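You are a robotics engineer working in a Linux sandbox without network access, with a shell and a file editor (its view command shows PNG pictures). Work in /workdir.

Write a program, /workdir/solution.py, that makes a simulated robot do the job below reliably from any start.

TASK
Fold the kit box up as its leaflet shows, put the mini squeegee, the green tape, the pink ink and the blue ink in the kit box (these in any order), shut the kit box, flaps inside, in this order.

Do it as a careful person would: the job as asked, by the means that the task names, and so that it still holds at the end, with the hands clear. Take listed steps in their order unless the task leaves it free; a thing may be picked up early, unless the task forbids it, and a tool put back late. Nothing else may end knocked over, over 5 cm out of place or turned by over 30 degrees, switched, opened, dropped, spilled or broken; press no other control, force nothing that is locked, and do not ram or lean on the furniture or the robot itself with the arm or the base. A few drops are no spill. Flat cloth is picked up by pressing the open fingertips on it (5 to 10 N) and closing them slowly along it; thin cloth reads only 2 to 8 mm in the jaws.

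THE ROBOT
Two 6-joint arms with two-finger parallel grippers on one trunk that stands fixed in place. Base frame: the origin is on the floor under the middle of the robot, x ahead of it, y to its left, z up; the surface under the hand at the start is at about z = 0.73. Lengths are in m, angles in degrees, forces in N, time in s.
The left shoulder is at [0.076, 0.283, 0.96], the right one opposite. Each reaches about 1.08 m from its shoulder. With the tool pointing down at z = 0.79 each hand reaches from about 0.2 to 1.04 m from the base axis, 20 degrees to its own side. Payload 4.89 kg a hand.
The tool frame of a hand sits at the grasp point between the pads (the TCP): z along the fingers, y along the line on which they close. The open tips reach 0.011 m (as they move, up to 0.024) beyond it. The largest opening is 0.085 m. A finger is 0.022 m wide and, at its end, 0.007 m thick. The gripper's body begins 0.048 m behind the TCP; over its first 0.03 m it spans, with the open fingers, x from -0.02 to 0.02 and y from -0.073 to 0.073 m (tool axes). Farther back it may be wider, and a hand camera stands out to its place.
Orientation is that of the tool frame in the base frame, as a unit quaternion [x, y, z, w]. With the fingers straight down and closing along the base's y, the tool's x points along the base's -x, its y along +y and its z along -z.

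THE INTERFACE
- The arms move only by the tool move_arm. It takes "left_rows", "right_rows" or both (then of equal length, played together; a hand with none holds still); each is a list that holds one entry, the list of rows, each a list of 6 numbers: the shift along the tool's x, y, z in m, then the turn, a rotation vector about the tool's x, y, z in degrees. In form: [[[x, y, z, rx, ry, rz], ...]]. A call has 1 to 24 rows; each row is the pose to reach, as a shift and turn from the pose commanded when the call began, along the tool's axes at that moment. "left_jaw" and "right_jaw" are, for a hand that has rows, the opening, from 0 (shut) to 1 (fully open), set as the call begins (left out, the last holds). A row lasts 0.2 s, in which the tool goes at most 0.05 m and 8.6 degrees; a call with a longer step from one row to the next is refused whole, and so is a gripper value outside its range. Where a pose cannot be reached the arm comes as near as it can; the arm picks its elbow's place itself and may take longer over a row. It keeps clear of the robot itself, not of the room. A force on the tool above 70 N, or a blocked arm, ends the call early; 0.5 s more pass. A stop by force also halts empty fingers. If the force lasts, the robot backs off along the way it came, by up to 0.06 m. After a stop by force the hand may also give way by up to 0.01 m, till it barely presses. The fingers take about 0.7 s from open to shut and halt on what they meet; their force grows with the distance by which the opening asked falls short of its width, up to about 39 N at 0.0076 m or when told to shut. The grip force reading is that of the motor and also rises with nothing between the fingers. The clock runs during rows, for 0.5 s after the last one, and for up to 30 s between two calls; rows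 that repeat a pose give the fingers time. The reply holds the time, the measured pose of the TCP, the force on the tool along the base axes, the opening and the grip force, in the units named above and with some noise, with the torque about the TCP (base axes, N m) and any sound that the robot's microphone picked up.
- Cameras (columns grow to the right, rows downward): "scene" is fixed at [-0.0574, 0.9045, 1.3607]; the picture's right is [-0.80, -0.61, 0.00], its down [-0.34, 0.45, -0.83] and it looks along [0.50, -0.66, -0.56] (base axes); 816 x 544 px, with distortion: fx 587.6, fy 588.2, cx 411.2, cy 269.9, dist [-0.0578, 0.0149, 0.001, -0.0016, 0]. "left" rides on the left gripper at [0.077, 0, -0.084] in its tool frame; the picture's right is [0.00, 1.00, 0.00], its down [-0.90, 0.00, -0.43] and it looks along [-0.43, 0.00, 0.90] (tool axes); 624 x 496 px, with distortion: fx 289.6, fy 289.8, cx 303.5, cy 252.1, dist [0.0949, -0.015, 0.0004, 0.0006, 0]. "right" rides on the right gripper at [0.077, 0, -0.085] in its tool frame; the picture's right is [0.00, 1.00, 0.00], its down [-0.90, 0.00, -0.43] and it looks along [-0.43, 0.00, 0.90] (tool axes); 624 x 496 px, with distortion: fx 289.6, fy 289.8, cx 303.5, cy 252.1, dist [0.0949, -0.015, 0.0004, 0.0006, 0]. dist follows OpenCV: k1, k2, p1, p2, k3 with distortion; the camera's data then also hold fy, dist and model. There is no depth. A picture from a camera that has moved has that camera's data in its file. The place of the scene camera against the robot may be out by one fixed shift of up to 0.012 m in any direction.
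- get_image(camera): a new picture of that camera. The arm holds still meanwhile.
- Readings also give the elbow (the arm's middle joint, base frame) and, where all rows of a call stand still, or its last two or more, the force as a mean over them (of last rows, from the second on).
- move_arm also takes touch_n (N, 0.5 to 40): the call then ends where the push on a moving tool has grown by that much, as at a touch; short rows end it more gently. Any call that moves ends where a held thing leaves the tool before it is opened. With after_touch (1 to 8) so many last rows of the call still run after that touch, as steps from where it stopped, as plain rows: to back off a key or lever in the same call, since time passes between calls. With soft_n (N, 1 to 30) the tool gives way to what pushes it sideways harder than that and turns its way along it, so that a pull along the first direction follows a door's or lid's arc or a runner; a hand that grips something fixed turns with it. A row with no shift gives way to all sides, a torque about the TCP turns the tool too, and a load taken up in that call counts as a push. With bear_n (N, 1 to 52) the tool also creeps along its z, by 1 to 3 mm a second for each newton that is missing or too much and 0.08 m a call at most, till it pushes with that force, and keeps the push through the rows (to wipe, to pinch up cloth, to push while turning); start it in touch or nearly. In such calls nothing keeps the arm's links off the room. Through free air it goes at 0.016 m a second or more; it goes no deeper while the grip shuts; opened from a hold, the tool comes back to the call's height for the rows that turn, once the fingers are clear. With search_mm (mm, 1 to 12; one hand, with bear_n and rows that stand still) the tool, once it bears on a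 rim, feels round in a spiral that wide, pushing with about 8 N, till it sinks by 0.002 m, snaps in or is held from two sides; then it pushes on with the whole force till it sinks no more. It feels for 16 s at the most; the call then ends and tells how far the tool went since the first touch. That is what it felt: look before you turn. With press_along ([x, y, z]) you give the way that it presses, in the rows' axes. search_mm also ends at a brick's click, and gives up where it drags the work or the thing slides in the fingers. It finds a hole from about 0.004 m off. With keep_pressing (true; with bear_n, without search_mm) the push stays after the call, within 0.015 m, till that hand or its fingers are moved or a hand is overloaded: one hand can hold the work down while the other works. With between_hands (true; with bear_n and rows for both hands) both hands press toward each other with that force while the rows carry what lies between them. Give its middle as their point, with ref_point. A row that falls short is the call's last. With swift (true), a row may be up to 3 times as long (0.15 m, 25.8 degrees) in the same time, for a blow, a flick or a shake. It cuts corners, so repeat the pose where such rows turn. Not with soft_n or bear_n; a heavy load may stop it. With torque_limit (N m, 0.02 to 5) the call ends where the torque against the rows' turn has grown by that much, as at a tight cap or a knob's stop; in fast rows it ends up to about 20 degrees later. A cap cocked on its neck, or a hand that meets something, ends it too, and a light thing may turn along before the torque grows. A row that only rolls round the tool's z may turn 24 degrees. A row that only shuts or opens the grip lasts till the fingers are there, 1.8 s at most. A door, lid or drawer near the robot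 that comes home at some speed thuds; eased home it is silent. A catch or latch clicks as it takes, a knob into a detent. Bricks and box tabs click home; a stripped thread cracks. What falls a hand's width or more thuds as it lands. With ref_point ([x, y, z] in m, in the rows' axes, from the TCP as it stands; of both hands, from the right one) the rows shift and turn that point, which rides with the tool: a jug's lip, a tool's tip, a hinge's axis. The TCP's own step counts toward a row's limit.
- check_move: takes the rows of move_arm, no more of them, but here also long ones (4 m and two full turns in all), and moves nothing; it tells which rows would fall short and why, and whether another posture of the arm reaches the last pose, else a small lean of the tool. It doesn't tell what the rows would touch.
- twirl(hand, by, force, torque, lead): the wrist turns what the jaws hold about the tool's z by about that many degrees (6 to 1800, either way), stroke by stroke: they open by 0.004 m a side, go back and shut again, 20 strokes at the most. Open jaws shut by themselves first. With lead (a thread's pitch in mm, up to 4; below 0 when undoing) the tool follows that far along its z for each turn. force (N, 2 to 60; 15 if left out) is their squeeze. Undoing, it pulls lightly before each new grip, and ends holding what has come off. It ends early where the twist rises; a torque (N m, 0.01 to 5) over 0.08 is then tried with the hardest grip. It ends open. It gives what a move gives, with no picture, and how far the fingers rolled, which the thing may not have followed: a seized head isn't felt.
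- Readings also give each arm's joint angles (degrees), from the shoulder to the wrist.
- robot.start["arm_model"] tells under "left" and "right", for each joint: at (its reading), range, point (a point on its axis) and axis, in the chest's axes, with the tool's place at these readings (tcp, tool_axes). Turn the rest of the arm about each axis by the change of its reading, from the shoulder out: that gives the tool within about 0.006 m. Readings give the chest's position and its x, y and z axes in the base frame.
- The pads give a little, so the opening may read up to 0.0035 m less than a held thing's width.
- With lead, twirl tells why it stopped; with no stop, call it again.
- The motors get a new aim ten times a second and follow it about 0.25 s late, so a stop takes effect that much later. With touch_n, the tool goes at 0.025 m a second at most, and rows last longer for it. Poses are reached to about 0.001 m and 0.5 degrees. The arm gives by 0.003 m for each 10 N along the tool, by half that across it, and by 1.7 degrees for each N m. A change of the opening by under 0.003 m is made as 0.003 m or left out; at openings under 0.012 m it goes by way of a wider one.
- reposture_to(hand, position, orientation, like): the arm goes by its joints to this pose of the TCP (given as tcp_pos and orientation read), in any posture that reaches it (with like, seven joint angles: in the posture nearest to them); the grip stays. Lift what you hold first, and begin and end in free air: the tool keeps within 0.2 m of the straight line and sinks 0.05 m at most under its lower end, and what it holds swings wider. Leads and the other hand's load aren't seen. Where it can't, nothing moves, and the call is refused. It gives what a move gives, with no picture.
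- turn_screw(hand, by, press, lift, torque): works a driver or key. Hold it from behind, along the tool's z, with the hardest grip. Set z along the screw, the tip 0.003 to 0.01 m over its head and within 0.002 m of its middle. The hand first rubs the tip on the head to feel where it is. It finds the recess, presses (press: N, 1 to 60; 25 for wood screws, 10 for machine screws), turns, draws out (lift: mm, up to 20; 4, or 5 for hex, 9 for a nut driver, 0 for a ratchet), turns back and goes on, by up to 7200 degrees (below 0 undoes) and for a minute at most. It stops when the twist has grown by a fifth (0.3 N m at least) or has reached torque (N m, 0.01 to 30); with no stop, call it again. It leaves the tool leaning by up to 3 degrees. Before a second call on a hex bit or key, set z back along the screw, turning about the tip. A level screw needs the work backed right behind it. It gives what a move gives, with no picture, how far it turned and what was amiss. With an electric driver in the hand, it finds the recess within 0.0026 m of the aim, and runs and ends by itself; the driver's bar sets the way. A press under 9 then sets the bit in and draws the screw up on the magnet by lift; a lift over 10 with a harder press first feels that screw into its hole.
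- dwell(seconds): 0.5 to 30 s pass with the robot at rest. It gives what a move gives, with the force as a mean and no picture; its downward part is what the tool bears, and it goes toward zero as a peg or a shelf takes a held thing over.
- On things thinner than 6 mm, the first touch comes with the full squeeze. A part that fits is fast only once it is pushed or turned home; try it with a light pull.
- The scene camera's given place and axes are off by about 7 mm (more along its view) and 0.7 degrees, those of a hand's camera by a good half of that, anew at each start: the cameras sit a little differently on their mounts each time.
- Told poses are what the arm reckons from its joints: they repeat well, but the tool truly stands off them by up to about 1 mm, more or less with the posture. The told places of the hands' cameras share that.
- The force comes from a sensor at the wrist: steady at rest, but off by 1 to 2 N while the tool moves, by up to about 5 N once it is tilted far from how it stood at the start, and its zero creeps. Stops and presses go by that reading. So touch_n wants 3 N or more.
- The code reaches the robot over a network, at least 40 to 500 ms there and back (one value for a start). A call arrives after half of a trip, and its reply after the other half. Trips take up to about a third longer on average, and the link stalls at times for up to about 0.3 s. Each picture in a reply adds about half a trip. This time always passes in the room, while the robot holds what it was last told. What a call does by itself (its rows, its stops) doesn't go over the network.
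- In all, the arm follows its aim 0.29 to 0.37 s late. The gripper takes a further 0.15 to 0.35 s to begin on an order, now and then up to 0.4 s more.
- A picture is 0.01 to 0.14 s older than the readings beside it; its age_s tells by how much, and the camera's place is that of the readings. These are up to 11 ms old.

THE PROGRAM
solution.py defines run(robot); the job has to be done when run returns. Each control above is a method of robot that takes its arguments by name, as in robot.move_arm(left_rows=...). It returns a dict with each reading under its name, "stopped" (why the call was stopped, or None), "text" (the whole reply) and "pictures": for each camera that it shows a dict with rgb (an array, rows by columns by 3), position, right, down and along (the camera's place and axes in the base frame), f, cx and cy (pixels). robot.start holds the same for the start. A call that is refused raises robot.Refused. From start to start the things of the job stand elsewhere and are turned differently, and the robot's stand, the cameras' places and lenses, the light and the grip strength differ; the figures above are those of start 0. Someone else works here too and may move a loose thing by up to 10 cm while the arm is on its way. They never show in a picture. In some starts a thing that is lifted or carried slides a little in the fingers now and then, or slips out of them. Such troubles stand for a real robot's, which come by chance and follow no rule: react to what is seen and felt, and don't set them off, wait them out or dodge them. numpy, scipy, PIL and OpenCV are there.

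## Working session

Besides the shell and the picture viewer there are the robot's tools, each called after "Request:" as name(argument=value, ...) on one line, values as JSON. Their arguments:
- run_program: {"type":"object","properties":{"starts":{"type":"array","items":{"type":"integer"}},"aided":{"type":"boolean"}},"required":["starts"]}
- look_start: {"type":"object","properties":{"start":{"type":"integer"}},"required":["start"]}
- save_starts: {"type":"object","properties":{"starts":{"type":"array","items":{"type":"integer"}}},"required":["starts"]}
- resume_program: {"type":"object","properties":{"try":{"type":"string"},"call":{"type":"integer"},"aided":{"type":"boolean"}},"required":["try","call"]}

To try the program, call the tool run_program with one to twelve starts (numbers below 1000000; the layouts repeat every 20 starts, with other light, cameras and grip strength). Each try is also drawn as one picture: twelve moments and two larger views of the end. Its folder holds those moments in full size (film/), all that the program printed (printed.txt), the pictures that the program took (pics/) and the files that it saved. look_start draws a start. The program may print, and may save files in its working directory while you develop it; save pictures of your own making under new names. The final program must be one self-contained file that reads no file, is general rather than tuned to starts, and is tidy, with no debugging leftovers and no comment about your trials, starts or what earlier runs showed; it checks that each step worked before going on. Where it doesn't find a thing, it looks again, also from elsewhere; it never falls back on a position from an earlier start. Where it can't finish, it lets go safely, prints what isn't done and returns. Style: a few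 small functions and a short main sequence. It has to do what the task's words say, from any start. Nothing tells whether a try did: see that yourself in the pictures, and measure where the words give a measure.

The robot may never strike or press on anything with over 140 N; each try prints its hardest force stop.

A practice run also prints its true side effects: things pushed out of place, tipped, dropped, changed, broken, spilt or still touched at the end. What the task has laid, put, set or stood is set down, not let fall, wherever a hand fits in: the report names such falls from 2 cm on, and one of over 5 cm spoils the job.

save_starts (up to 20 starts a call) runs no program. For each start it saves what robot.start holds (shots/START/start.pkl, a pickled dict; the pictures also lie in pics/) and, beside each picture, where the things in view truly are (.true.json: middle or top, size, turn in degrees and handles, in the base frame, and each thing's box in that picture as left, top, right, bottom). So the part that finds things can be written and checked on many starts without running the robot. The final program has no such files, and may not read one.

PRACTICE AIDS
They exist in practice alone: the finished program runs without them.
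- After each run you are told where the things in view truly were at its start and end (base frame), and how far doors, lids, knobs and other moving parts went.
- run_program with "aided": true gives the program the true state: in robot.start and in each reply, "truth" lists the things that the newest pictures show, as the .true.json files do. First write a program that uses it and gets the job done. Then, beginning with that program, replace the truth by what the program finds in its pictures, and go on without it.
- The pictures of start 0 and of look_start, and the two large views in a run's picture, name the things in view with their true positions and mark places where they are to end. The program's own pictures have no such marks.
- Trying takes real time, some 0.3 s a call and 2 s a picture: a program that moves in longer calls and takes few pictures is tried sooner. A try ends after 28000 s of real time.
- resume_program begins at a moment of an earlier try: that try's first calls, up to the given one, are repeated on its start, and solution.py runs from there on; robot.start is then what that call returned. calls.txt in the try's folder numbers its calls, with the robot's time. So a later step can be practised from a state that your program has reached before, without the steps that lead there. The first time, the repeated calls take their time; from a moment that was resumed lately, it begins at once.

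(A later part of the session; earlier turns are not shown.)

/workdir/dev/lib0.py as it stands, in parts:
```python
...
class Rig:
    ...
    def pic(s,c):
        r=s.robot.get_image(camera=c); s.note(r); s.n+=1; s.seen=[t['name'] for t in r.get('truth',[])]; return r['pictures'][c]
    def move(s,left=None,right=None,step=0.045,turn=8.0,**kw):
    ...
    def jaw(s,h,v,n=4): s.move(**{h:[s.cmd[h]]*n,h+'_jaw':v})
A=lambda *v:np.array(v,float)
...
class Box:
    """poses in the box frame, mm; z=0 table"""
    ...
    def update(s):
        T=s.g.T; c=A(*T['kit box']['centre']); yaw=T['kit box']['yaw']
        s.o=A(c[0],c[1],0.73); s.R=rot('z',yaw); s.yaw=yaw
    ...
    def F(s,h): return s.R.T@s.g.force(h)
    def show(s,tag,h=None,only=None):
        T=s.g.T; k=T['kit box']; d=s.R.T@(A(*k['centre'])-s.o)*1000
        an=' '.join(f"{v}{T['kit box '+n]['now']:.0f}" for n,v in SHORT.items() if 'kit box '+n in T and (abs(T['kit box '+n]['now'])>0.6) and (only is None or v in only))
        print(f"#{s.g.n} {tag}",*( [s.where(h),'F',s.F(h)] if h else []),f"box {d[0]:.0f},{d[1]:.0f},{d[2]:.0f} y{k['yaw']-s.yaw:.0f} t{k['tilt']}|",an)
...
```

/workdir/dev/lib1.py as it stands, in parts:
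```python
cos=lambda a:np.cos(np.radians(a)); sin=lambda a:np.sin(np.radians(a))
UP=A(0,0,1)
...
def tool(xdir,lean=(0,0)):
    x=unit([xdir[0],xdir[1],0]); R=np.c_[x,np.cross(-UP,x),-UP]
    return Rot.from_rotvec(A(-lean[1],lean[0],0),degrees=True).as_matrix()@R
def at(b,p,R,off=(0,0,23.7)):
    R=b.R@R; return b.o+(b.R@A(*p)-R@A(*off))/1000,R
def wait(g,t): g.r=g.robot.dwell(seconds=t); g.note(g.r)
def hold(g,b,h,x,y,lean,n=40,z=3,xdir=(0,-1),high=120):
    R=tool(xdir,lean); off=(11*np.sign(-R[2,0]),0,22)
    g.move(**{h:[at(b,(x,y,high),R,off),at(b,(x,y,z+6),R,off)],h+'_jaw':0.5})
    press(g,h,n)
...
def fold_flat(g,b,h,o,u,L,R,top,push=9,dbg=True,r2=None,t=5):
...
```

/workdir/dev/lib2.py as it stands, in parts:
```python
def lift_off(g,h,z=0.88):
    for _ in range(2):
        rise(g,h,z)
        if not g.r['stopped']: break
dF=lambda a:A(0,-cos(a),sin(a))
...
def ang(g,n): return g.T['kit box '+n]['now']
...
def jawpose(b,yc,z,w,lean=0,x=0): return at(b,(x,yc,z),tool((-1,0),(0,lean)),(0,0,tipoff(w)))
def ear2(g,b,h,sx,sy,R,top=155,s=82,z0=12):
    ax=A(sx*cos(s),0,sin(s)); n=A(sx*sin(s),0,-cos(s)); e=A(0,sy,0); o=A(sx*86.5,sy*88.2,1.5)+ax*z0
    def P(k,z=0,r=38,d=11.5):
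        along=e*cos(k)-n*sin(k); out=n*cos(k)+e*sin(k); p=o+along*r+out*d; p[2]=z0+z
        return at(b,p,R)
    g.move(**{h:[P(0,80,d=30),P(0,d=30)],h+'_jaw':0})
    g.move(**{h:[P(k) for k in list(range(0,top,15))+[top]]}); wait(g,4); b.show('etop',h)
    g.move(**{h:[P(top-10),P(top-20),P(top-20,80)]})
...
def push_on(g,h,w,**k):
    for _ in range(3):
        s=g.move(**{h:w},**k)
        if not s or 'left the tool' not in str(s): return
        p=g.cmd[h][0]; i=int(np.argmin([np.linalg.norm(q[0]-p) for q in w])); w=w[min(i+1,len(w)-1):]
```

Request:
resume_program(try="027_start16", call=81, aided=true)

```text
start 16: the program ran to its end; ended at 188 s after 11 calls; force stops 1, the hardest at 77 N; side effects: none; picture: runs/028_start16/film.png
truly, at the start (base frame, m): kit box middle [0.456, 0.087, 0.731], turned -9.0 degrees; mini squeegee middle [0.379, -0.143, 0.739], turned -94.0 degrees; kit box inside top [0.456, 0.089, 0.733], turned -9.0 degrees; green tape middle [0.354, -0.265, 0.739], turned 9.0 degrees; pink ink middle [0.556, -0.155, 0.744], turned -63.0 degrees; blue ink middle [0.307, -0.163, 0.744], turned -99.0 degrees; box leaflet middle [0.789, 0.174, 0.863], turned -80.0 degrees; kit box right back ear middle [0.584, 0.183, 0.731], turned to 0.0 degrees (shut 90.0, open 0.0); letter i block middle [0.555, -0.35, 0.742], turned -110.0 degrees; kit box right lid wing middle [0.593, 0.297, 0.731], turned to 0.0 degrees (shut 90.0, open 0.0); kit box right side middle [0.565, 0.069, 0.731], turned to 0.0 degrees (shut 90.0, open 0.0); letter p block middle [0.445, -0.355, 0.742], turned -78.0 degrees; kit box back wall middle [0.475, 0.202, 0.731], turned to -0.0 degrees (shut 90.0, open 0.0); kit box lid middle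 [0.493, 0.311, 0.731], turned to 0.0 degrees (shut 90.0, open 0.0); kit box right front ear middle [0.546, -0.046, 0.731], turned to -0.0 degrees (shut 90.0, open 0.0); type leaflet middle [0.764, -0.61, 0.863], turned -90.0 degrees
truly, at the end (base frame, m): kit box middle [0.462, 0.088, 0.731], turned -9.0 degrees; mini squeegee middle [0.379, -0.143, 0.739], turned -94.0 degrees; kit box inside top [0.462, 0.09, 0.733], turned -9.0 degrees; green tape middle [0.354, -0.265, 0.739], turned 9.0 degrees; pink ink middle [0.556, -0.155, 0.744], turned -63.0 degrees; blue ink middle [0.307, -0.163, 0.744], turned -99.0 degrees; kit box right front ear middle [0.506, -0.012, 0.758], turned to 84.7 degrees (shut 90.0, open 0.0); kit box inner wall middle [0.446, -0.008, 0.782], turned to 78.6 degrees (shut 90.0, open 0.0); kit box wall top middle [0.442, -0.031, 0.773], turned to 35.9 degrees (shut 90.0, open 0.0); kit box front wall middle [0.445, -0.017, 0.751], turned to 53.0 degrees (shut 90.0, open 0.0); kit box right side middle [0.55, 0.073, 0.756], turned to 84.4 degrees (shut 90.0, open 0.0); kit box left front ear middle [0.388, 0.009, 0.758], turned to 86.3 degrees (shut 90.0, open 0.0); kit box left side middle [0.374, 0.102, 0.756], turned to 84.0 degrees (shut 90.0, open 0.0); kit box right back ear middle [0.568, 0.187, 0.755], turned to -0.0 degrees (shut 90.0, open 0.0); kit box back wall middle [0.481, 0.202, 0.732], turned to 0.0 degrees (shut 90.0, open 0.0); kit box left back ear middle [0.393, 0.216, 0.755], turned to -0.0 degrees (shut 90.0, open 0.0)
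truly, parts that move: kit box right back ear turns from 90 (shut) to 0 (open) degrees: 0 at the start, 0 to 0 on the way, -0 at the end; kit box right lid wing turns from 90 (shut) to 0 (open) degrees: 0 at the start, 0 to 0 on the way, 0 at the end; kit box right side turns from 90 (shut) to 0 (open) degrees: 0 at the start, 0 to 88.3 on the way, 84.4 at the end; kit box back wall turns from 90 (shut) to 0 (open) degrees: -0 at the start, -1.1 to 0.3 on the way, 0 at the end; kit box lid turns from 90 (shut) to 0 (open) degrees: 0 at the start, -0.3 to 0 on the way, -0.1 at the end; kit box right front ear turns from 90 (shut) to 0 (open) degrees: -0 at the start, -0 to 90 on the way, 84.7 at the end; kit box inner wall turns from 90 (shut) to 0 (open) degrees: 120.6 at the start, 78.6 to 120.6 on the way, 78.6 at the end; kit box front wall turns from 90 (shut) to 0 (open) degrees: 90.5 at the start, 53 to 90.5 on the way, 53 at the end
#3 z13 F[-10.2   2.4  60.2] w14 box 0,0,3 y-1 t1| LS88 RS88 LFE90 RFE90 FW89 WT71 IW103
#4 z16 F[-10.1   3.6  67.7] w14 box 1,0,3 y-1 t1| LS88 RS88 LFE90 RFE90 FW89 WT71 IW103
   ! 5 ['stops so far: 1, the hardest at 77 N', 'stopped in row 2 (left hand): the force on the tool passed its limit at 77 N (the readings are from after the stop); the commanded pose is now the mea']
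#5 z19 F[ 1.6 -1.1  5.2] w13 box 2,0,2 y-1 t0| LS88 RS88 LFE90 RFE90 FW90 WT68 IW106
   ! 6 ['stops so far: 1, the hardest at 77 N']
#6 shut F[2.1 1.5 4.4] w10 box 2,0,2 y-1 t0| LS88 RS88 LFE90 RFE90 FW90 WT68 IW112
   ! 7 ['stops so far: 1, the hardest at 77 N']
#7 off F[ 1.3 -0.9 -0.8] w9 box 2,2,2 y-1 t0| LS88 RS88 LFE90 RFE90 FW90 WT68 IW112
   ! 8 ['stops so far: 1, the hardest at 77 N']
#8 o F[ 0.6 -0.7 -0.6] w60 box 2,0,2 y0 t0| LS86 RS86 LFE87 RFE86 FW60 WT36 IW79
   ! 9 ['stops so far: 1, the hardest at 77 N']
#9 up F[ 0.9 -0.9 -1.1] w60 box 2,2,1 y0 t0| LS84 RS84 LFE86 RFE85 FW53 WT36 IW79
#11 end box 2,2,1 y0 t0| LS84 RS84 LFE86 RFE85 FW53 WT36 IW79
```

```bash
cd /workdir; cat dev/lib0.py dev/lib1.py dev/lib2.py - > solution.py <<'EOF'
def run(robot):
    g=Rig(robot); g.pic('scene'); g.pic('left'); b=Box(g)
    h='left'
    only=('FW','WT','IW','LFE','RFE','LS','RS')
    def sh(t): 
        b.show(f"{t} F{b.F(h)} w{g.r['right_grip_width']*1000:.1f} {g.r['right_grip_force']}",None,only)
    p,R=g.cmd[h]
    g.move(left=[(p-UP*9/1000,R)]*2,step=0.004); sh(f'z')
    for w in (10.5,0,11,0):
        g.jaw('right',w/85); sh('shut')
    g.pic('right')
    g.move(left=[(p+UP*0.03,R)]); sh('off')
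    g.jaw('right',0.7); sh('o')
    lift_off(g,'right'); sh('up')
    g.pic('scene'); g.pic('right'); b.show('end')
EOF
```

```text
(no output)
```

Request:
resume_program(try="027_start16", call=81, aided=true)

```text
start 16: the program ran to its end; ended at 192 s after 13 calls; force stops 0; side effects: none; picture: runs/029_start16/film.png
truly, at the start (base frame, m): kit box middle [0.456, 0.087, 0.731], turned -9.0 degrees; mini squeegee middle [0.379, -0.143, 0.739], turned -94.0 degrees; kit box inside top [0.456, 0.089, 0.733], turned -9.0 degrees; green tape middle [0.354, -0.265, 0.739], turned 9.0 degrees; pink ink middle [0.556, -0.155, 0.744], turned -63.0 degrees; blue ink middle [0.307, -0.163, 0.744], turned -99.0 degrees; box leaflet middle [0.789, 0.174, 0.863], turned -80.0 degrees; kit box right back ear middle [0.584, 0.183, 0.731], turned to 0.0 degrees (shut 90.0, open 0.0); letter i block middle [0.555, -0.35, 0.742], turned -110.0 degrees; kit box right lid wing middle [0.593, 0.297, 0.731], turned to 0.0 degrees (shut 90.0, open 0.0); kit box right side middle [0.565, 0.069, 0.731], turned to 0.0 degrees (shut 90.0, open 0.0); letter p block middle [0.445, -0.355, 0.742], turned -78.0 degrees; kit box back wall middle [0.475, 0.202, 0.731], turned to -0.0 degrees (shut 90.0, open 0.0); kit box lid middle [0.493, 0.311, 0.731], turned to 0.0 degrees (shut 90.0, open 0.0); kit box right front ear middle [0.546, -0.046, 0.731], turned to -0.0 degrees (shut 90.0, open 0.0); type leaflet middle [0.764, -0.61, 0.863], turned -90.0 degrees
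truly, at the end (base frame, m): kit box middle [0.463, 0.087, 0.731], turned -10.0 degrees; mini squeegee middle [0.379, -0.143, 0.739], turned -94.0 degrees; kit box inside top [0.463, 0.088, 0.733], turned -10.0 degrees; green tape middle [0.354, -0.265, 0.739], turned 9.0 degrees; pink ink middle [0.556, -0.155, 0.744], turned -63.0 degrees; blue ink middle [0.307, -0.163, 0.744], turned -99.0 degrees; kit box right front ear middle [0.505, -0.01, 0.756], turned to 89.6 degrees (shut 90.0, open 0.0); kit box wall top middle [0.448, 0.0, 0.78], turned to 78.9 degrees (shut 90.0, open 0.0); kit box inner wall middle [0.448, 0.003, 0.757], turned to 100.1 degrees (shut 90.0, open 0.0); kit box front wall middle [0.447, -0.004, 0.756], turned to 89.5 degrees (shut 90.0, open 0.0); kit box right side middle [0.549, 0.072, 0.756], turned to 88.8 degrees (shut 90.0, open 0.0); kit box left front ear middle [0.391, 0.01, 0.756], turned to 89.6 degrees (shut 90.0, open 0.0); kit box left side middle [0.377, 0.102, 0.756], turned to 88.8 degrees (shut 90.0, open 0.0); kit box right back ear middle [0.569, 0.185, 0.755], turned to -0.0 degrees (shut 90.0, open 0.0); kit box back wall middle [0.483, 0.201, 0.732], turned to 0.0 degrees (shut 90.0, open 0.0); kit box left back ear middle [0.397, 0.215, 0.755], turned to -0.0 degrees (shut 90.0, open 0.0)
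truly, parts that move: kit box right back ear turns from 90 (shut) to 0 (open) degrees: 0 at the start, 0 to 0 on the way, -0 at the end; kit box right lid wing turns from 90 (shut) to 0 (open) degrees: 0 at the start, 0 to 0 on the way, 0 at the end; kit box right side turns from 90 (shut) to 0 (open) degrees: 0 at the start, 0 to 88.8 on the way, 88.8 at the end; kit box back wall turns from 90 (shut) to 0 (open) degrees: -0 at the start, -1.2 to -0 on the way, 0 at the end; kit box lid turns from 90 (shut) to 0 (open) degrees: 0 at the start, 0 to 0 on the way, 0 at the end; kit box right front ear turns from 90 (shut) to 0 (open) degrees: -0 at the start, -0 to 89.9 on the way, 89.6 at the end; kit box inner wall turns from 90 (shut) to 0 (open) degrees: 103.7 at the start, 99.9 to 108.8 on the way, 100.1 at the end; kit box front wall turns from 90 (shut) to 0 (open) degrees: 89.4 at the start, 89.4 to 90.1 on the way, 89.5 at the end
#3 z F[-7.9  1.3 49.3] w13.6 1.8 box 0,0,2 y-1 t1| LS88 RS88 LFE90 RFE90 FW89 WT71 IW103
#4 shut F[-6.7  2.5 49.2] w13.2 9.6 box 1,0,2 y-1 t0| LS88 RS88 LFE90 RFE90 FW89 WT71 IW103
#5 shut F[-5.4  4.  48.9] w10.8 23.5 box 1,0,2 y-1 t0| LS88 RS88 LFE90 RFE90 FW90 WT70 IW108
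#6 shut F[-4.8  1.6 48.5] w11.2 0.0 box 2,0,3 y-1 t1| LS88 RS88 LFE90 RFE90 FW90 WT70 IW109
   ! 7 ['heard: click, click']
#7 shut F[-3.4  4.1 46.1] w9.6 23.8 box 2,0,2 y-1 t1| LS89 RS89 LFE90 RFE90 FW90 WT80 IW100
#9 off F[ 1.4 -0.5 -1.3] w9.6 24.3 box 3,1,2 y-1 t0| LS89 RS89 LFE90 RFE90 FW90 WT80 IW100
#10 o F[ 0.7 -0.7 -1. ] w60.0 0.1 box 3,1,1 y-1 t0| LS89 RS89 LFE90 RFE90 FW90 WT79 IW100
#11 up F[ 0.8 -0.8 -1.1] w60.0 0.1 box 3,1,1 y-1 t0| LS89 RS89 LFE90 RFE90 FW90 WT79 IW100
#13 end box 3,1,1 y-1 t0| LS89 RS89 LFE90 RFE90 FW90 WT79 IW100
```

```bash
cd /workdir; cat >> dev/lib2.py <<'EOF'
def tab(g):
    a,t,i=[ang(g,n) for n in('front wall','wall top','inner wall')]
    p=A(0,-91.7,1.5)+48.1*dF(a)+6.8*dF(a+t)+49.4*dF(a+t+i)
    return f"FW{a} WT{t} IW{i} tab {p[1]:.1f},{p[2]:.1f}"
EOF
cat dev/lib0.py dev/lib1.py dev/lib2.py - > solution.py <<'EOF'
def run(robot):
    g=Rig(robot); g.pic('scene'); g.pic('left'); b=Box(g)
    h='left'
    def sh(t): print(g.n,f"{t} F{b.F(h)} w{g.r['right_grip_width']*1000:.1f} {g.r['right_grip_force']}",tab(g))
    sh('0'); g.jaw('right',0); sh('shut')
    lift_off(g,h,0.84); sh('up')
    R=tool((0,1),(32,0)); off=(0,0,23.7)
    g.move(left=[at(b,(65,0,100),R,off),at(b,(65,-86,70),R,off)],left_jaw=0); sh('above')
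    for z in (52,46,42,38,34,30):
        g.move(left=[at(b,(65,-86,z),R,off)]*2,step=0.004); sh(f'z{z}')
    for w in (11,0,11,0):
        g.jaw('right',w/85); sh(f'w{w}')
    g.move(left=[at(b,(65,-86,75),R,off),at(b,(65,0,120),R,off)]); sh('off')
    g.jaw('right',0.7); sh('o')
EOF
```

```text
(no output)
```

Request:
resume_program(try="025_start16", call=69, aided=true)

```text
start 16: the program ran to its end; ended at 189 s after 18 calls; force stops 0; side effects: none; picture: runs/030_start16/film.png
truly, at the start (base frame, m): kit box middle [0.456, 0.087, 0.731], turned -9.0 degrees; mini squeegee middle [0.379, -0.143, 0.739], turned -94.0 degrees; kit box inside top [0.456, 0.089, 0.733], turned -9.0 degrees; green tape middle [0.354, -0.265, 0.739], turned 9.0 degrees; pink ink middle [0.556, -0.155, 0.744], turned -63.0 degrees; blue ink middle [0.307, -0.163, 0.744], turned -99.0 degrees; box leaflet middle [0.789, 0.174, 0.863], turned -80.0 degrees; kit box right back ear middle [0.584, 0.183, 0.731], turned to 0.0 degrees (shut 90.0, open 0.0); letter i block middle [0.555, -0.35, 0.742], turned -110.0 degrees; kit box right lid wing middle [0.593, 0.297, 0.731], turned to 0.0 degrees (shut 90.0, open 0.0); kit box right side middle [0.565, 0.069, 0.731], turned to 0.0 degrees (shut 90.0, open 0.0); letter p block middle [0.445, -0.355, 0.742], turned -78.0 degrees; kit box back wall middle [0.475, 0.202, 0.731], turned to -0.0 degrees (shut 90.0, open 0.0); kit box lid middle [0.493, 0.311, 0.731], turned to 0.0 degrees (shut 90.0, open 0.0); kit box right front ear middle [0.546, -0.046, 0.731], turned to -0.0 degrees (shut 90.0, open 0.0); type leaflet middle [0.764, -0.61, 0.863], turned -90.0 degrees
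truly, at the end (base frame, m): kit box middle [0.462, 0.087, 0.731], turned -10.0 degrees; mini squeegee middle [0.379, -0.143, 0.739], turned -94.0 degrees; kit box inside top [0.462, 0.089, 0.733], turned -10.0 degrees; green tape middle [0.354, -0.265, 0.739], turned 9.0 degrees; pink ink middle [0.556, -0.155, 0.744], turned -63.0 degrees; blue ink middle [0.307, -0.163, 0.744], turned -99.0 degrees; kit box inner wall middle [0.448, 0.004, 0.756], turned to 88.7 degrees (shut 90.0, open 0.0); kit box front wall middle [0.447, -0.003, 0.756], turned to 89.4 degrees (shut 90.0, open 0.0); kit box wall top middle [0.447, 0.0, 0.78], turned to 90.5 degrees (shut 90.0, open 0.0); kit box right front ear middle [0.504, -0.01, 0.756], turned to 89.6 degrees (shut 90.0, open 0.0); kit box left front ear middle [0.391, 0.009, 0.756], turned to 89.6 degrees (shut 90.0, open 0.0); kit box right side middle [0.547, 0.073, 0.756], turned to 89.5 degrees (shut 90.0, open 0.0); kit box left side middle [0.376, 0.102, 0.756], turned to 89.5 degrees (shut 90.0, open 0.0); kit box right back ear middle [0.566, 0.186, 0.755], turned to -0.0 degrees (shut 90.0, open 0.0); kit box back wall middle [0.481, 0.201, 0.732], turned to 0.0 degrees (shut 90.0, open 0.0); kit box left back ear middle [0.395, 0.215, 0.755], turned to -0.0 degrees (shut 90.0, open 0.0)
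truly, parts that move: kit box right back ear turns from 90 (shut) to 0 (open) degrees: 0 at the start, 0 to 0 on the way, -0 at the end; kit box right lid wing turns from 90 (shut) to 0 (open) degrees: 0 at the start, 0 to 0 on the way, 0 at the end; kit box right side turns from 90 (shut) to 0 (open) degrees: 0 at the start, 0 to 89.5 on the way, 89.5 at the end; kit box back wall turns from 90 (shut) to 0 (open) degrees: -0 at the start, -1.8 to 0.3 on the way, 0 at the end; kit box lid turns from 90 (shut) to 0 (open) degrees: 0 at the start, -0.8 to 0.1 on the way, -0.6 at the end; kit box right front ear turns from 90 (shut) to 0 (open) degrees: -0 at the start, -0 to 90 on the way, 89.6 at the end; kit box inner wall turns from 90 (shut) to 0 (open) degrees: 120.6 at the start, 88.4 to 120.6 on the way, 88.7 at the end; kit box front wall turns from 90 (shut) to 0 (open) degrees: 90.5 at the start, 89.4 to 90.5 on the way, 89.4 at the end
2 0 F[-1.  -0.4 44.2] w10.0 3.9 FW90.5 WT57.9 IW120.5 tab -84.5,3.8
3 shut F[-1.4 -0.3 44.3] w9.2 20.3 FW90.5 WT58.9 IW120.5 tab -85.3,3.7
   ! 4 ['stopped in row 2 (left hand): the held thing left the tool; the commanded pose is now the measured one']
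5 up F[ 0.1 -0.8  0.1] w9.2 20.3 FW90.5 WT59.2 IW120.2 tab -85.3,3.6
6 above F[ 0.6 -0.7 -0.4] w9.2 20.3 FW90.5 WT59.4 IW120.0 tab -85.3,3.6
7 z52 F[-1.1 -0.2  7.9] w9.2 20.6 FW90.5 WT59.6 IW119.9 tab -85.4,3.6
8 z46 F[-4.2  0.3 22.8] w9.2 21.0 FW90.5 WT60.1 IW119.4 tab -85.4,3.5
9 z42 F[-5.2 -0.9 31.2] w9.2 19.9 FW90.5 WT60.6 IW118.9 tab -85.3,3.5
10 z38 F[-6.9 -0.1 41.5] w9.2 20.8 FW90.5 WT61.5 IW118.0 tab -85.3,3.4
   ! 11 ['heard: click, click']
11 z34 F[-7.1  3.5 47.7] w9.2 20.2 FW90.2 WT80.9 IW99.6 tab -85.4,1.3
12 z30 F[-8.3  2.7 56.6] w9.6 21.1 FW90.3 WT86.2 IW94.4 tab -85.4,0.6
13 w11 F[-7.   0.7 54.6] w10.4 0.1 FW90.0 WT92.1 IW88.5 tab -85.4,-0.0
14 w0 F[-6.5  2.4 54.7] w9.6 24.0 FW90.1 WT92.1 IW88.5 tab -85.4,-0.1
15 w11 F[-5.6  0.4 54.2] w10.4 0.0 FW90.0 WT92.1 IW88.4 tab -85.3,-0.0
16 w0 F[-5.3  2.2 54.3] w9.6 23.3 FW90.1 WT92.2 IW88.4 tab -85.4,-0.1
17 off F[ 0.7 -0.9 -0.8] w9.6 23.6 FW89.5 WT92.1 IW88.5 tab -85.4,0.0
18 o F[ 0.8 -1.  -0.7] w59.6 0.1 FW89.4 WT90.5 IW88.7 tab -84.2,0.2
```

```bash
cd /workdir; cat dev/lib0.py dev/lib1.py dev/lib2.py - > solution.py <<'EOF'
def run(robot):
    g=Rig(robot); g.pic('scene'); g.pic('left'); b=Box(g)
    g.jaw('right',0)
    g.move(left=[at(b,(0,120,140),tool((-1,0),(0,10)))])
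    for sx in (-1,1): ear2(g,b,'left',sx,1,tool((-1,0),(0,10)),s=89)
    g.move(left=[at(b,(60,200,130),tool((-1,0),(0,20))),at(b,(130,330,130),tool((-1,0),(0,20)))])
    g.jaw('right',0.5); lift_off(g,'right',0.87)
    g.move(right=[at(b,(0,0,150),tool((0,1),(0,-30)))])
    g.pic('scene'); b.update()
    hold(g,b,'right',0,215,(0,-30),45,xdir=(0,1))
    R=tool((-1,0),(0,20))
    for s in (1,-1):
        P=fold_flat(g,b,'left',(s*82,232),(s,0),40,R,165,dbg=True,r2=32)
        g.move(left=[P(-10,30),P(25,38),P(25,100)]); b.show('off')
        g.move(left=[at(b,(s*100,350,110),R)]+([at(b,(-100,350,110),R)] if s==1 else []))
    g.pic('scene'); g.pic('right'); b.show('end')
EOF
```

```text
(no output)
```

Request:
resume_program(try="030_start16", call=87, aided=true)

```text
start 16: the program ran to its end; ended at 283 s after 39 calls; force stops 0; side effects: kit lid is still touched; picture: runs/031_start16/film.png
truly, at the start (base frame, m): kit box middle [0.456, 0.087, 0.731], turned -9.0 degrees; mini squeegee middle [0.379, -0.143, 0.739], turned -94.0 degrees; kit box inside top [0.456, 0.089, 0.733], turned -9.0 degrees; green tape middle [0.354, -0.265, 0.739], turned 9.0 degrees; pink ink middle [0.556, -0.155, 0.744], turned -63.0 degrees; blue ink middle [0.307, -0.163, 0.744], turned -99.0 degrees; box leaflet middle [0.789, 0.174, 0.863], turned -80.0 degrees; kit box right back ear middle [0.584, 0.183, 0.731], turned to 0.0 degrees (shut 90.0, open 0.0); letter i block middle [0.555, -0.35, 0.742], turned -110.0 degrees; kit box right lid wing middle [0.593, 0.297, 0.731], turned to 0.0 degrees (shut 90.0, open 0.0); kit box right side middle [0.565, 0.069, 0.731], turned to 0.0 degrees (shut 90.0, open 0.0); letter p block middle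 [0.445, -0.355, 0.742], turned -78.0 degrees; kit box back wall middle [0.475, 0.202, 0.731], turned to -0.0 degrees (shut 90.0, open 0.0); kit box lid middle [0.493, 0.311, 0.731], turned to 0.0 degrees (shut 90.0, open 0.0); kit box right front ear middle [0.546, -0.046, 0.731], turned to -0.0 degrees (shut 90.0, open 0.0); type leaflet middle [0.764, -0.61, 0.863], turned -90.0 degrees
truly, at the end (base frame, m): kit box middle [0.466, 0.088, 0.732], turned -9.0 degrees; mini squeegee middle [0.379, -0.143, 0.739], turned -94.0 degrees; kit box inside top [0.466, 0.089, 0.733], turned -9.0 degrees; green tape middle [0.354, -0.265, 0.739], turned 9.0 degrees; pink ink middle [0.556, -0.155, 0.744], turned -63.0 degrees; kit box lid middle [0.502, 0.311, 0.731], turned to 0.2 degrees (shut 90.0, open 0.0); kit box left lid wing middle [0.422, 0.327, 0.75], turned to 92.2 degrees (shut 90.0, open 0.0); kit box right lid wing middle [0.582, 0.302, 0.75], turned to 93.6 degrees (shut 90.0, open 0.0); kit box back wall middle [0.484, 0.202, 0.731], turned to -0.2 degrees (shut 90.0, open 0.0); kit box lid flap middle [0.519, 0.416, 0.731], turned to 0.3 degrees (shut 90.0, open 0.0); kit box left back ear middle [0.421, 0.184, 0.756], turned to 91.0 degrees (shut 90.0, open 0.0); kit box right back ear middle [0.539, 0.164, 0.756], turned to 92.1 degrees (shut 90.0, open 0.0); kit box left side middle [0.38, 0.102, 0.756], turned to 89.4 degrees (shut 90.0, open 0.0); kit box right side middle [0.552, 0.074, 0.756], turned to 89.4 degrees (shut 90.0, open 0.0); kit box inner wall middle [0.452, 0.004, 0.756], turned to 90.8 degrees (shut 90.0, open 0.0); kit box wall top middle [0.452, 0.0, 0.78], turned to 88.3 degrees (shut 90.0, open 0.0)
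truly, parts that move: kit box right back ear turns from 90 (shut) to 0 (open) degrees: 0 at the start, 0 to 158.9 on the way, 92.1 at the end; kit box right lid wing turns from 90 (shut) to 0 (open) degrees: 0 at the start, 0 to 159.7 on the way, 93.6 at the end; kit box right side turns from 90 (shut) to 0 (open) degrees: 0 at the start, 0 to 89.5 on the way, 89.4 at the end; kit box back wall turns from 90 (shut) to 0 (open) degrees: -0 at the start, -1.8 to 0.3 on the way, -0.2 at the end; kit box lid turns from 90 (shut) to 0 (open) degrees: 0 at the start, -0.8 to 0.2 on the way, 0.2 at the end; kit box right front ear turns from 90 (shut) to 0 (open) degrees: -0 at the start, -0 to 90 on the way, 89.6 at the end; kit box inner wall turns from 90 (shut) to 0 (open) degrees: 120.6 at the start, 88.4 to 120.6 on the way, 90.8 at the end; kit box front wall turns from 90 (shut) to 0 (open) degrees: 90.5 at the start, 89.4 to 90.5 on the way, 89.4 at the end
#6 etop [-59.9  59.   12.3] F [ 0.6 -0.2  0.5] box -0,1,2 y1 t0| LS90 RS90 LFE90 RFE90 LBE157 FW90 WT90 IW90
#9 etop [60.  59.2 11.8] F [-0.7  0.1  0.5] box 0,0,2 y0 t0| LS89 RS89 LFE90 RFE90 LBE91 RBE159 FW90 WT90 IW90
#19 edge [133.  233.9   3.5] F [24.4 -1.   0.5] box -1,1,2 y0 t0| LS89 RS89 LFE90 RFE90 LBE91 RBE92 FW89 WT88 IW91 RW3
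#20 lift1 [124.9 233.8  25.1] F [18.   0.9  5.5] box -1,1,2 y0 t0| LS89 RS89 LFE90 RFE90 LBE91 RBE92 FW89 WT88 IW91 RW36
#22 lift2 [111.4 232.7  27.6] F [7.  0.9 2.7] box -1,1,2 y0 t0| LS89 RS89 LFE90 RFE90 LBE91 RBE92 FW89 WT88 IW91 RW65
#23 over [ 63.3 232.4  15.1] F [ 2.6 -0.3  3.8] box -1,1,2 y0 t0| LS89 RS89 LFE90 RFE90 LBE91 RBE92 FW89 WT88 IW91 RW159
#23 held [ 63.2 232.4  14.8] F [2.2 0.  3.2] box -1,1,2 y0 t0| LS89 RS89 LFE90 RFE90 LBE91 RBE92 FW89 WT88 IW91 RW160
#24 off box -1,1,2 y0 t0| LS89 RS89 LFE90 RFE90 LBE91 RBE92 FW89 WT88 IW91 RW94
#27 edge [-130.4  232.4    1.9] F [-19.2   4.1   5.2] box 1,1,2 y0 t0| LS89 RS89 LFE90 RFE90 LBE91 RBE92 FW89 WT88 IW91 RW94
#28 lift1 [-123.9  232.5   21.1] F [-18.3   3.1   3.2] box 3,1,2 y0 t0| LS89 RS89 LFE90 RFE90 LBE91 RBE92 FW89 WT88 IW91 LW28 RW94
#30 lift2 [-110.6  231.9   26.9] F [-7.6  0.   3.7] box 4,2,2 y0 t0| LS89 RS89 LFE90 RFE90 LBE91 RBE92 FW89 WT88 IW91 LW58 RW94
#31 over [-61.8 232.4  15.2] F [ 0.3 -1.1  5.4] box 4,2,2 y0 t0| LS89 RS89 LFE90 RFE90 LBE91 RBE92 FW89 WT88 IW91 LW157 RW94
#31 held [-61.8 232.5  15. ] F [ 0.5 -0.9  4.6] box 4,2,2 y0 t0| LS89 RS89 LFE90 RFE90 LBE91 RBE92 FW89 WT88 IW91 LW157 RW94
#32 off box 4,2,2 y0 t0| LS89 RS89 LFE90 RFE90 LBE91 RBE92 FW89 WT88 IW91 LW92 RW94
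#35 end box 4,2,2 y0 t0| LS89 RS89 LFE90 RFE90 LBE91 RBE92 FW89 WT88 IW91 LW92 RW94
```

```bash
cd /workdir; cat dev/lib0.py dev/lib1.py dev/lib2.py - > solution.py <<'EOF'
def run(robot):
    g=Rig(robot); g.pic('scene'); g.pic('right'); b=Box(g); h='left'
    only=('BW','LID','LW','RW','FL','LBE','RBE')
    lift_off(g,'right',0.80)
    hold(g,b,'right',0,170,(0,-30),45,xdir=(0,1),high=40)
    R=tool((0,1))
    g.move(left=[at(b,(0,370,130),R)])
    P=fold_flat(g,b,'left',(0,312.5),(0,1),40,R,175,dbg=False,r2=32)
    g.move(left=[P(-10,30),P(25,50),P(25,70)]); b.show('off',None,only)
    lift_off(g,'right',0.87)
    g.move(right=[jawpose(b,-88.3,110,40)],right_jaw=0.47); g.move(right=[jawpose(b,-88.3,15,10)]); g.jaw('right',0)
    g.pic('scene'); b.update()
    off=(-11,0,23.7); L=222.3
    def Q(r,z,lean=0): return at(b,A(0,91.7+r,z),tool((0,1),(0,lean)),off)
    g.move(left=[Q(L+12,60),Q(L+8,6),Q(L+8,-0.3)])
    g.move(left=[Q(L-3,-0.3)]*2,step=0.003); b.show('edge',h,only)
    g.move(left=[Q(L-3,10,10),Q(L-4,20,25),Q(L-5,30,40)],step=0.01); b.show('l1',h,only)
    for r,z in ((L-20,32),(L-40,34),(L-70,40),(110,50),(70,60),(30,70),(0,72)):
        g.move(left=[Q(r,z,40)],step=0.012); b.show('p',h,only)
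    wait(g,4); g.pic('scene')
    g.move(left=[Q(60,60,40),Q(150,70,40)]); b.show('off',h,only)
    g.pic('scene'); g.pic('left'); b.show('end')
EOF
```

```text
(no output)
```

Request:
resume_program(try="031_start16", call=126, aided=true)

```text
start 16: the program ran to its end; ended at 350 s after 36 calls; force stops 4, the hardest at 104 N; side effects: kit front is still touched; kit inner is still touched; kit lid is still touched; kit flap is still touched; picture: runs/032_start16/film.png
truly, at the start (base frame, m): kit box middle [0.456, 0.087, 0.731], turned -9.0 degrees; mini squeegee middle [0.379, -0.143, 0.739], turned -94.0 degrees; kit box inside top [0.456, 0.089, 0.733], turned -9.0 degrees; green tape middle [0.354, -0.265, 0.739], turned 9.0 degrees; pink ink middle [0.556, -0.155, 0.744], turned -63.0 degrees; blue ink middle [0.307, -0.163, 0.744], turned -99.0 degrees; box leaflet middle [0.789, 0.174, 0.863], turned -80.0 degrees; kit box right back ear middle [0.584, 0.183, 0.731], turned to 0.0 degrees (shut 90.0, open 0.0); letter i block middle [0.555, -0.35, 0.742], turned -110.0 degrees; kit box right lid wing middle [0.593, 0.297, 0.731], turned to 0.0 degrees (shut 90.0, open 0.0); kit box right side middle [0.565, 0.069, 0.731], turned to 0.0 degrees (shut 90.0, open 0.0); letter p block middle [0.445, -0.355, 0.742], turned -78.0 degrees; kit box back wall middle [0.475, 0.202, 0.731], turned to -0.0 degrees (shut 90.0, open 0.0); kit box lid middle [0.493, 0.311, 0.731], turned to 0.0 degrees (shut 90.0, open 0.0); kit box right front ear middle [0.546, -0.046, 0.731], turned to -0.0 degrees (shut 90.0, open 0.0); type leaflet middle [0.764, -0.61, 0.863], turned -90.0 degrees
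truly, at the end (base frame, m): kit box middle [0.458, 0.01, 0.735], turned -11.0 degrees; mini squeegee middle [0.379, -0.143, 0.739], turned -94.0 degrees; kit box inside top [0.458, 0.012, 0.736], turned -11.0 degrees; pink ink middle [0.556, -0.155, 0.744], turned -63.0 degrees; blue ink middle [0.307, -0.163, 0.744], turned -99.0 degrees; kit box wall top middle [0.441, -0.074, 0.787], turned to 77.6 degrees (shut 90.0, open 0.0); kit box inner wall middle [0.442, -0.072, 0.764], turned to 102.8 degrees (shut 90.0, open 0.0); kit box front wall middle [0.44, -0.079, 0.762], turned to 90.5 degrees (shut 90.0, open 0.0); kit box lid flap middle [0.509, 0.276, 0.84], turned to 101.4 degrees (shut 90.0, open 0.0); kit box left front ear middle [0.384, -0.065, 0.762], turned to 90.0 degrees (shut 90.0, open 0.0); kit box lid middle [0.498, 0.218, 0.779], turned to 33.0 degrees (shut 90.0, open 0.0); kit box right side middle [0.543, -0.006, 0.759], turned to 89.2 degrees (shut 90.0, open 0.0); kit box left side middle [0.373, 0.028, 0.759], turned to 89.2 degrees (shut 90.0, open 0.0); kit box left lid wing middle [0.417, 0.227, 0.796], turned to 92.1 degrees (shut 90.0, open 0.0); kit box right lid wing middle [0.576, 0.196, 0.796], turned to 93.6 degrees (shut 90.0, open 0.0); kit box right back ear middle [0.533, 0.085, 0.756], turned to 91.8 degrees (shut 90.0, open 0.0)
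truly, parts that move: kit box right back ear turns from 90 (shut) to 0 (open) degrees: 0 at the start, 0 to 158.9 on the way, 91.8 at the end; kit box right lid wing turns from 90 (shut) to 0 (open) degrees: 0 at the start, 0 to 159.7 on the way, 93.6 at the end; kit box right side turns from 90 (shut) to 0 (open) degrees: 0 at the start, 0 to 89.5 on the way, 89.2 at the end; kit box back wall turns from 90 (shut) to 0 (open) degrees: -0 at the start, -0.2 to 4 on the way, 2.1 at the end; kit box lid turns from 90 (shut) to 0 (open) degrees: 0 at the start, 0 to 33.8 on the way, 33 at the end; kit box right front ear turns from 90 (shut) to 0 (open) degrees: -0 at the start, -0 to -0 on the way, -0 at the end; kit box inner wall turns from 90 (shut) to 0 (open) degrees: 88.7 at the start, 88.7 to 102.8 on the way, 102.8 at the end; kit box front wall turns from 90 (shut) to 0 (open) degrees: 89.4 at the start, 89.4 to 90.6 on the way, 90.5 at the end
ight hand): the held thing left the tool; the commanded pose is now the measured one']
#13 held [ -0.2 291.4   7.3] F [-0.3  0.1  3.9] box 0,-1,2 y0 t0| LS89 RS89 LBE91 RBE92 WT88 IW91 LW92 RW94 FL172
#14 off box 0,-1,2 y0 t0| LBE91 RBE92 LW92 RW94 FL102
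   ! 15 ['stopped in row 3 (right hand): the held thing left the tool; the commanded pose is now the measured one']
#22 edge [  0.5 324.    0.3] F [0.2 5.1 3.5] box 0,-1,2 y0 t0| LBE91 RBE92 LW92 RW94 FL102
#23 l1 [  0.1 318.6  22.9] F [1.  1.5 0.1] box 0,0,2 y0 t0| LBE91 RBE92 BW4 LID5 LW92 RW94 FL102
#24 p [  1.4 311.6  26.9] F [ 0.3 22.8  3.6] box -0,-6,1 y0 t0| LBE91 RBE92 LID11 LW92 RW94 FL102
#25 p [  3.2 302.7  33.4] F [-0.3 50.6 11.1] box 0,-13,2 y-1 t0| LBE91 RBE92 LID13 LW92 RW94 FL102
   ! 26 ['stopped in row 3 (right hand): the held thing left the tool; the commanded pose is now the measured one']
#26 p [  5.5 288.3  43.9] F [ 0.1 27.8  7.5] box 1,-25,2 y-1 t0| LBE91 RBE92 LID17 LW92 RW94 FL102
   ! 27 ['stopped in row 5 (right hand): the held thing left the tool; the commanded pose is now the measured one']
#27 p [  6.8 277.6  53.3] F [-0.4 13.   4.1] box 1,-33,3 y-1 t1| LBE91 RBE92 BW1 LID20 LW92 RW94 FL102
   ! 28 ['stops so far: 1, the hardest at 77 N', 'stopped in row 5 (left hand): the force on the tool passed its limit at 77 N (the readings are from after the stop); the commanded pose is now the mea']
#28 p [  9.2 260.5  66.2] F [0.5 8.2 3.3] box 2,-45,3 y-1 t1| LBE91 RBE92 BW2 LID23 LW92 RW94 FL101
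   ! 29 ['stops so far: 2, the hardest at 82 N', 'stopped in row 5 (left hand): the force on the tool passed its limit at 82 N (the readings are from after the stop); the commanded pose is now the mea']
#29 p [ 11.5 241.9  79.2] F [0.9 6.  2.6] box 3,-58,4 y-2 t2| LBE91 RBE92 BW3 LID28 LW92 RW94 FL101
   ! 30 ['stops so far: 3, the hardest at 83 N', 'stopped in row 5 (left hand): the force on the tool passed its limit at 83 N (the readings are from after the stop); the commanded pose is now the mea']
#30 p [ 13.6 223.6  91.4] F [1.2 5.7 3.6] box 4,-68,4 y-2 t2| LBE91 RBE92 BW2 LID34 LW92 RW94 FL101
   ! 32 ['stops so far: 4, the hardest at 104 N', 'stopped in row 3 (left hand): the force on the tool passed its limit at 104 N (the readings are from after the stop); the commanded pose is now the me']
#32 off [ 14.1 214.9  88.6] F [-1.4  8.6  4.9] box 3,-78,5 y-2 t2| LBE91 RBE92 BW2 LID33 LW92 RW94 FL101
#34 end box 4,-78,5 y-2 t2| LS89 RS89 LBE91 RBE92 FW90 WT78 IW103 BW2 LID33 LW92 RW94 FL101
```

```bash
cd /workdir; sed -n 141,150p runs/032_start16/calls.txt | tr '\n' ';'; cat dev/lib0.py dev/lib1.py dev/lib2.py - > solution.py <<'EOF'
dB=lambda a:A(0,cos(a),sin(a))
def run(robot):
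    g=Rig(robot); g.pic('scene'); g.pic('left'); b=Box(g); h='left'
    only=('BW','LID','LW','RW','FL','LBE','RBE')
    H=A(0,91.7,1.5)
    def G(a,dr=0,up=0): 
        return at(b,H+(220.8+dr)*dB(a)+(12+up)*dB(a+100),tool((-1,0),(0,-a-10+0.3*a)))
    g.move(left=[G(0,0,70)],left_jaw=0.4); g.move(left=[G(0)]); g.jaw(h,0); b.show('grip',h,only)
    for a in (10,20,30,40):
        g.move(left=[G(a-5,2),G(a,2)]); b.show('c',h,only)
    wait(g,2); g.jaw(h,0.7); g.move(left=[G(40,0,60)]); b.show('rel',h,only)
    off=(-11,0,23.7)
    Q=lambda y,z,lean=0:at(b,A(0,y,z),tool((0,1),(0,lean)),off)
    g.move(left=[Q(345,230),Q(345,40)],left_jaw=0)
    for ks in ((15,20,25,30,35),(40,50,60),(70,80,90,96)):
        g.move(left=[Q(91.7+222*cos(k),222*sin(k)-25) for k in ks]); b.show('p',h,only)
    wait(g,4); g.pic('scene')
    g.move(left=[Q(91.7+222*cos(k),222*sin(k)-25) for k in (80,70,60,50,40)]+[Q(320,120)]); b.show('off',h,only)
    g.pic('scene'); g.pic('left'); b.show('end')
EOF
```

```text
141 315.9 s move_arm;142 317.4 s move_arm;143 318.7 s move_arm;144 321.9 s move_arm;145 323.4 s move_arm;146 325.5 s move_arm;147 325.8 s get_image;148 327.6 s move_arm;149 329.5 s move_arm;150 331.6 s move_arm;
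```

Request:
resume_program(try="032_start16", call=146, aided=true)

```text
start 16: the program ran to its end; ended at 364 s after 21 calls; force stops 0; side effects: kit front is still touched; kit inner is still touched; picture: runs/033_start16/film.png
truly, at the start (base frame, m): kit box middle [0.456, 0.087, 0.731], turned -9.0 degrees; mini squeegee middle [0.379, -0.143, 0.739], turned -94.0 degrees; kit box inside top [0.456, 0.089, 0.733], turned -9.0 degrees; green tape middle [0.354, -0.265, 0.739], turned 9.0 degrees; pink ink middle [0.556, -0.155, 0.744], turned -63.0 degrees; blue ink middle [0.307, -0.163, 0.744], turned -99.0 degrees; box leaflet middle [0.789, 0.174, 0.863], turned -80.0 degrees; kit box right back ear middle [0.584, 0.183, 0.731], turned to 0.0 degrees (shut 90.0, open 0.0); letter i block middle [0.555, -0.35, 0.742], turned -110.0 degrees; kit box right lid wing middle [0.593, 0.297, 0.731], turned to 0.0 degrees (shut 90.0, open 0.0); kit box right side middle [0.565, 0.069, 0.731], turned to 0.0 degrees (shut 90.0, open 0.0); letter p block middle [0.445, -0.355, 0.742], turned -78.0 degrees; kit box back wall middle [0.475, 0.202, 0.731], turned to -0.0 degrees (shut 90.0, open 0.0); kit box lid middle [0.493, 0.311, 0.731], turned to 0.0 degrees (shut 90.0, open 0.0); kit box right front ear middle [0.546, -0.046, 0.731], turned to -0.0 degrees (shut 90.0, open 0.0); type leaflet middle [0.764, -0.61, 0.863], turned -90.0 degrees
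truly, at the end (base frame, m): kit box middle [0.466, 0.088, 0.732], turned -9.0 degrees; mini squeegee middle [0.379, -0.143, 0.739], turned -94.0 degrees; kit box inside top [0.466, 0.09, 0.733], turned -9.0 degrees; blue ink middle [0.307, -0.163, 0.744], turned -99.0 degrees; kit box wall top middle [0.452, 0.001, 0.78], turned to 87.6 degrees (shut 90.0, open 0.0); kit box inner wall middle [0.452, 0.004, 0.756], turned to 93.0 degrees (shut 90.0, open 0.0); kit box front wall middle [0.451, -0.003, 0.756], turned to 89.6 degrees (shut 90.0, open 0.0); kit box left front ear middle [0.395, 0.01, 0.756], turned to 89.6 degrees (shut 90.0, open 0.0); kit box lid flap middle [0.514, 0.39, 0.775], turned to 101.5 degrees (shut 90.0, open 0.0); kit box right side middle [0.552, 0.074, 0.756], turned to 89.2 degrees (shut 90.0, open 0.0); kit box left side middle [0.38, 0.102, 0.756], turned to 89.2 degrees (shut 90.0, open 0.0); kit box lid middle [0.501, 0.311, 0.747], turned to -1.3 degrees (shut 90.0, open 0.0); kit box left lid wing middle [0.421, 0.325, 0.766], turned to 92.1 degrees (shut 90.0, open 0.0); kit box right lid wing middle [0.581, 0.299, 0.766], turned to 93.6 degrees (shut 90.0, open 0.0); kit box right back ear middle [0.539, 0.165, 0.756], turned to 92.0 degrees (shut 90.0, open 0.0); kit box left back ear middle [0.421, 0.184, 0.756], turned to 90.8 degrees (shut 90.0, open 0.0)
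truly, parts that move: kit box right back ear turns from 90 (shut) to 0 (open) degrees: 0 at the start, 0 to 92 on the way, 92 at the end; kit box right lid wing turns from 90 (shut) to 0 (open) degrees: 0 at the start, 0 to 93.6 on the way, 93.6 at the end; kit box right side turns from 90 (shut) to 0 (open) degrees: 0 at the start, 0 to 89.4 on the way, 89.2 at the end; kit box back wall turns from 90 (shut) to 0 (open) degrees: -0 at the start, -0.2 to 27.7 on the way, 7.4 at the end; kit box lid turns from 90 (shut) to 0 (open) degrees: 0 at the start, -2.7 to 14.3 on the way, -1.3 at the end; kit box right front ear turns from 90 (shut) to 0 (open) degrees: -0 at the start, -0 to 89.6 on the way, 89.6 at the end; kit box left lid wing turns from 90 (shut) to 0 (open) degrees: 92.2 at the start, 92.1 to 92.2 on the way, 92.1 at the end; kit box lid flap turns from 90 (shut) to 0 (open) degrees: 0.3 at the start, 0.3 to 172 on the way, 101.5 at the end
#5 grip [  0.1 310.3  13.8] F [-0.   0.8  0.6] box 0,0,2 y0 t0| LBE91 RBE92 LW92 RW94 FL100
#6 c [  0.2 306.2  52.5] F [-0.  -1.2 -1.3] box -0,1,2 y0 t0| LBE91 RBE92 BW6 LID5 LW92 RW94 FL96
#7 c [ -0.6 294.8  88.7] F [-0.2  0.8 -1. ] box 0,0,3 y0 t1| LBE91 RBE92 BW11 LID9 LW92 RW94 FL93
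#8 c [ -0.6 276.8 122.8] F [-0.1  1.9 -0.6] box 0,0,3 y0 t1| LBE91 RBE92 BW17 LID14 LW92 RW94 FL88
#9 c [ -0.1 253.4 153.4] F [ 0.1  1.8 -0.5] box 0,0,3 y0 t1| LBE91 RBE92 BW28 LID14 LW92 RW94 FL86
#11 rel [ -0.4 205.2 190.3] F [-0.5 -0.3 -0.6] box 0,0,2 y0 t0| LBE91 RBE92 BW6 LID-3 LW92 RW94 FL90
#13 p [ -0.1 284.4 103. ] F [ 0.1 -0.1  0. ] box 0,0,2 y0 t0| LBE91 RBE92 BW7 LID-1 LW92 RW94 FL102
#14 p [ -0.4 213.7 168. ] F [ 0.2 -0.4 -0.4] box 0,0,2 y0 t0| LBE91 RBE92 BW7 LID-1 LW92 RW94 FL102
#15 p [ -0.5  79.3 196.9] F [ 0.2  0.1 -0.2] box 0,0,2 y0 t0| LBE91 RBE92 BW7 LID-1 LW92 RW94 FL102
#17 off [ -0.2 331.2 120.1] F [ 0.5 -0.4 -0.4] box 0,0,2 y0 t0| LBE91 RBE92 BW7 LID-1 LW92 RW94 FL102
#19 end box 0,0,2 y0 t0| LS89 RS89 RFE90 LBE91 RBE92 FW90 WT88 IW93 BW7 LID-1 LW92 RW94 FL102
```

```bash
cd /workdir; cat >> dev/lib2.py <<'EOF'
dB=lambda a:A(0,cos(a),sin(a))
def raise_back(g,b,h='left'):
    only=('BW','LID','LW','RW','FL','LBE','RBE')
    H=A(0,91.7,1.5)
    def G(a,dr=0,up=0): 
        return at(b,H+A(82,0,0)+(150+dr)*dB(a)+12*dB(a+90)+up*dB(a+65),tool((0,1),(0,25-a)))
    g.move(left=[G(0,0,80)],left_jaw=0.5); g.move(left=[G(0)]); g.jaw(h,0); b.show('grip',h,only)
    for a in (10,25,40,55):
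        push_on(g,h,[G(a-8,2),G(a-4,2),G(a,2)]); b.show('c',h,only)
    wait(g,3); g.move(left=[G(45,1),G(35,0),G(28,0)]); g.jaw(h,0.5); g.move(left=[G(28,0,80)]); b.show('rel',h,only)
    off=(-11,0,23.7)
    Q=lambda y,z,lean=0:at(b,A(0,y,z),tool((0,1),(0,lean)),off)
    g.move(left=[Q(300,240),Q(345,220),Q(345,40)],left_jaw=0)
    for ks in ((15,20,25,30,35),(40,50,60),(70,80,90,96)):
        g.move(left=[Q(91.7+222*cos(k),222*sin(k)-25) for k in ks]); b.show('p',h,only)
    wait(g,4); g.pic('scene')
    g.move(left=[Q(91.7+222*cos(k),222*sin(k)-25) for k in (80,70,60,50,40)]+[Q(320,120)]); b.show('off',h,only)
EOF
cat dev/lib0.py dev/lib1.py dev/lib2.py - > solution.py <<'EOF'
def run(robot):
    g=Rig(robot); g.pic('scene'); g.pic('left'); b=Box(g); h='left'
    raise_back(g,b)
    g.pic('scene'); g.pic('left'); b.show('end')
EOF
```

```text
(no output)
```

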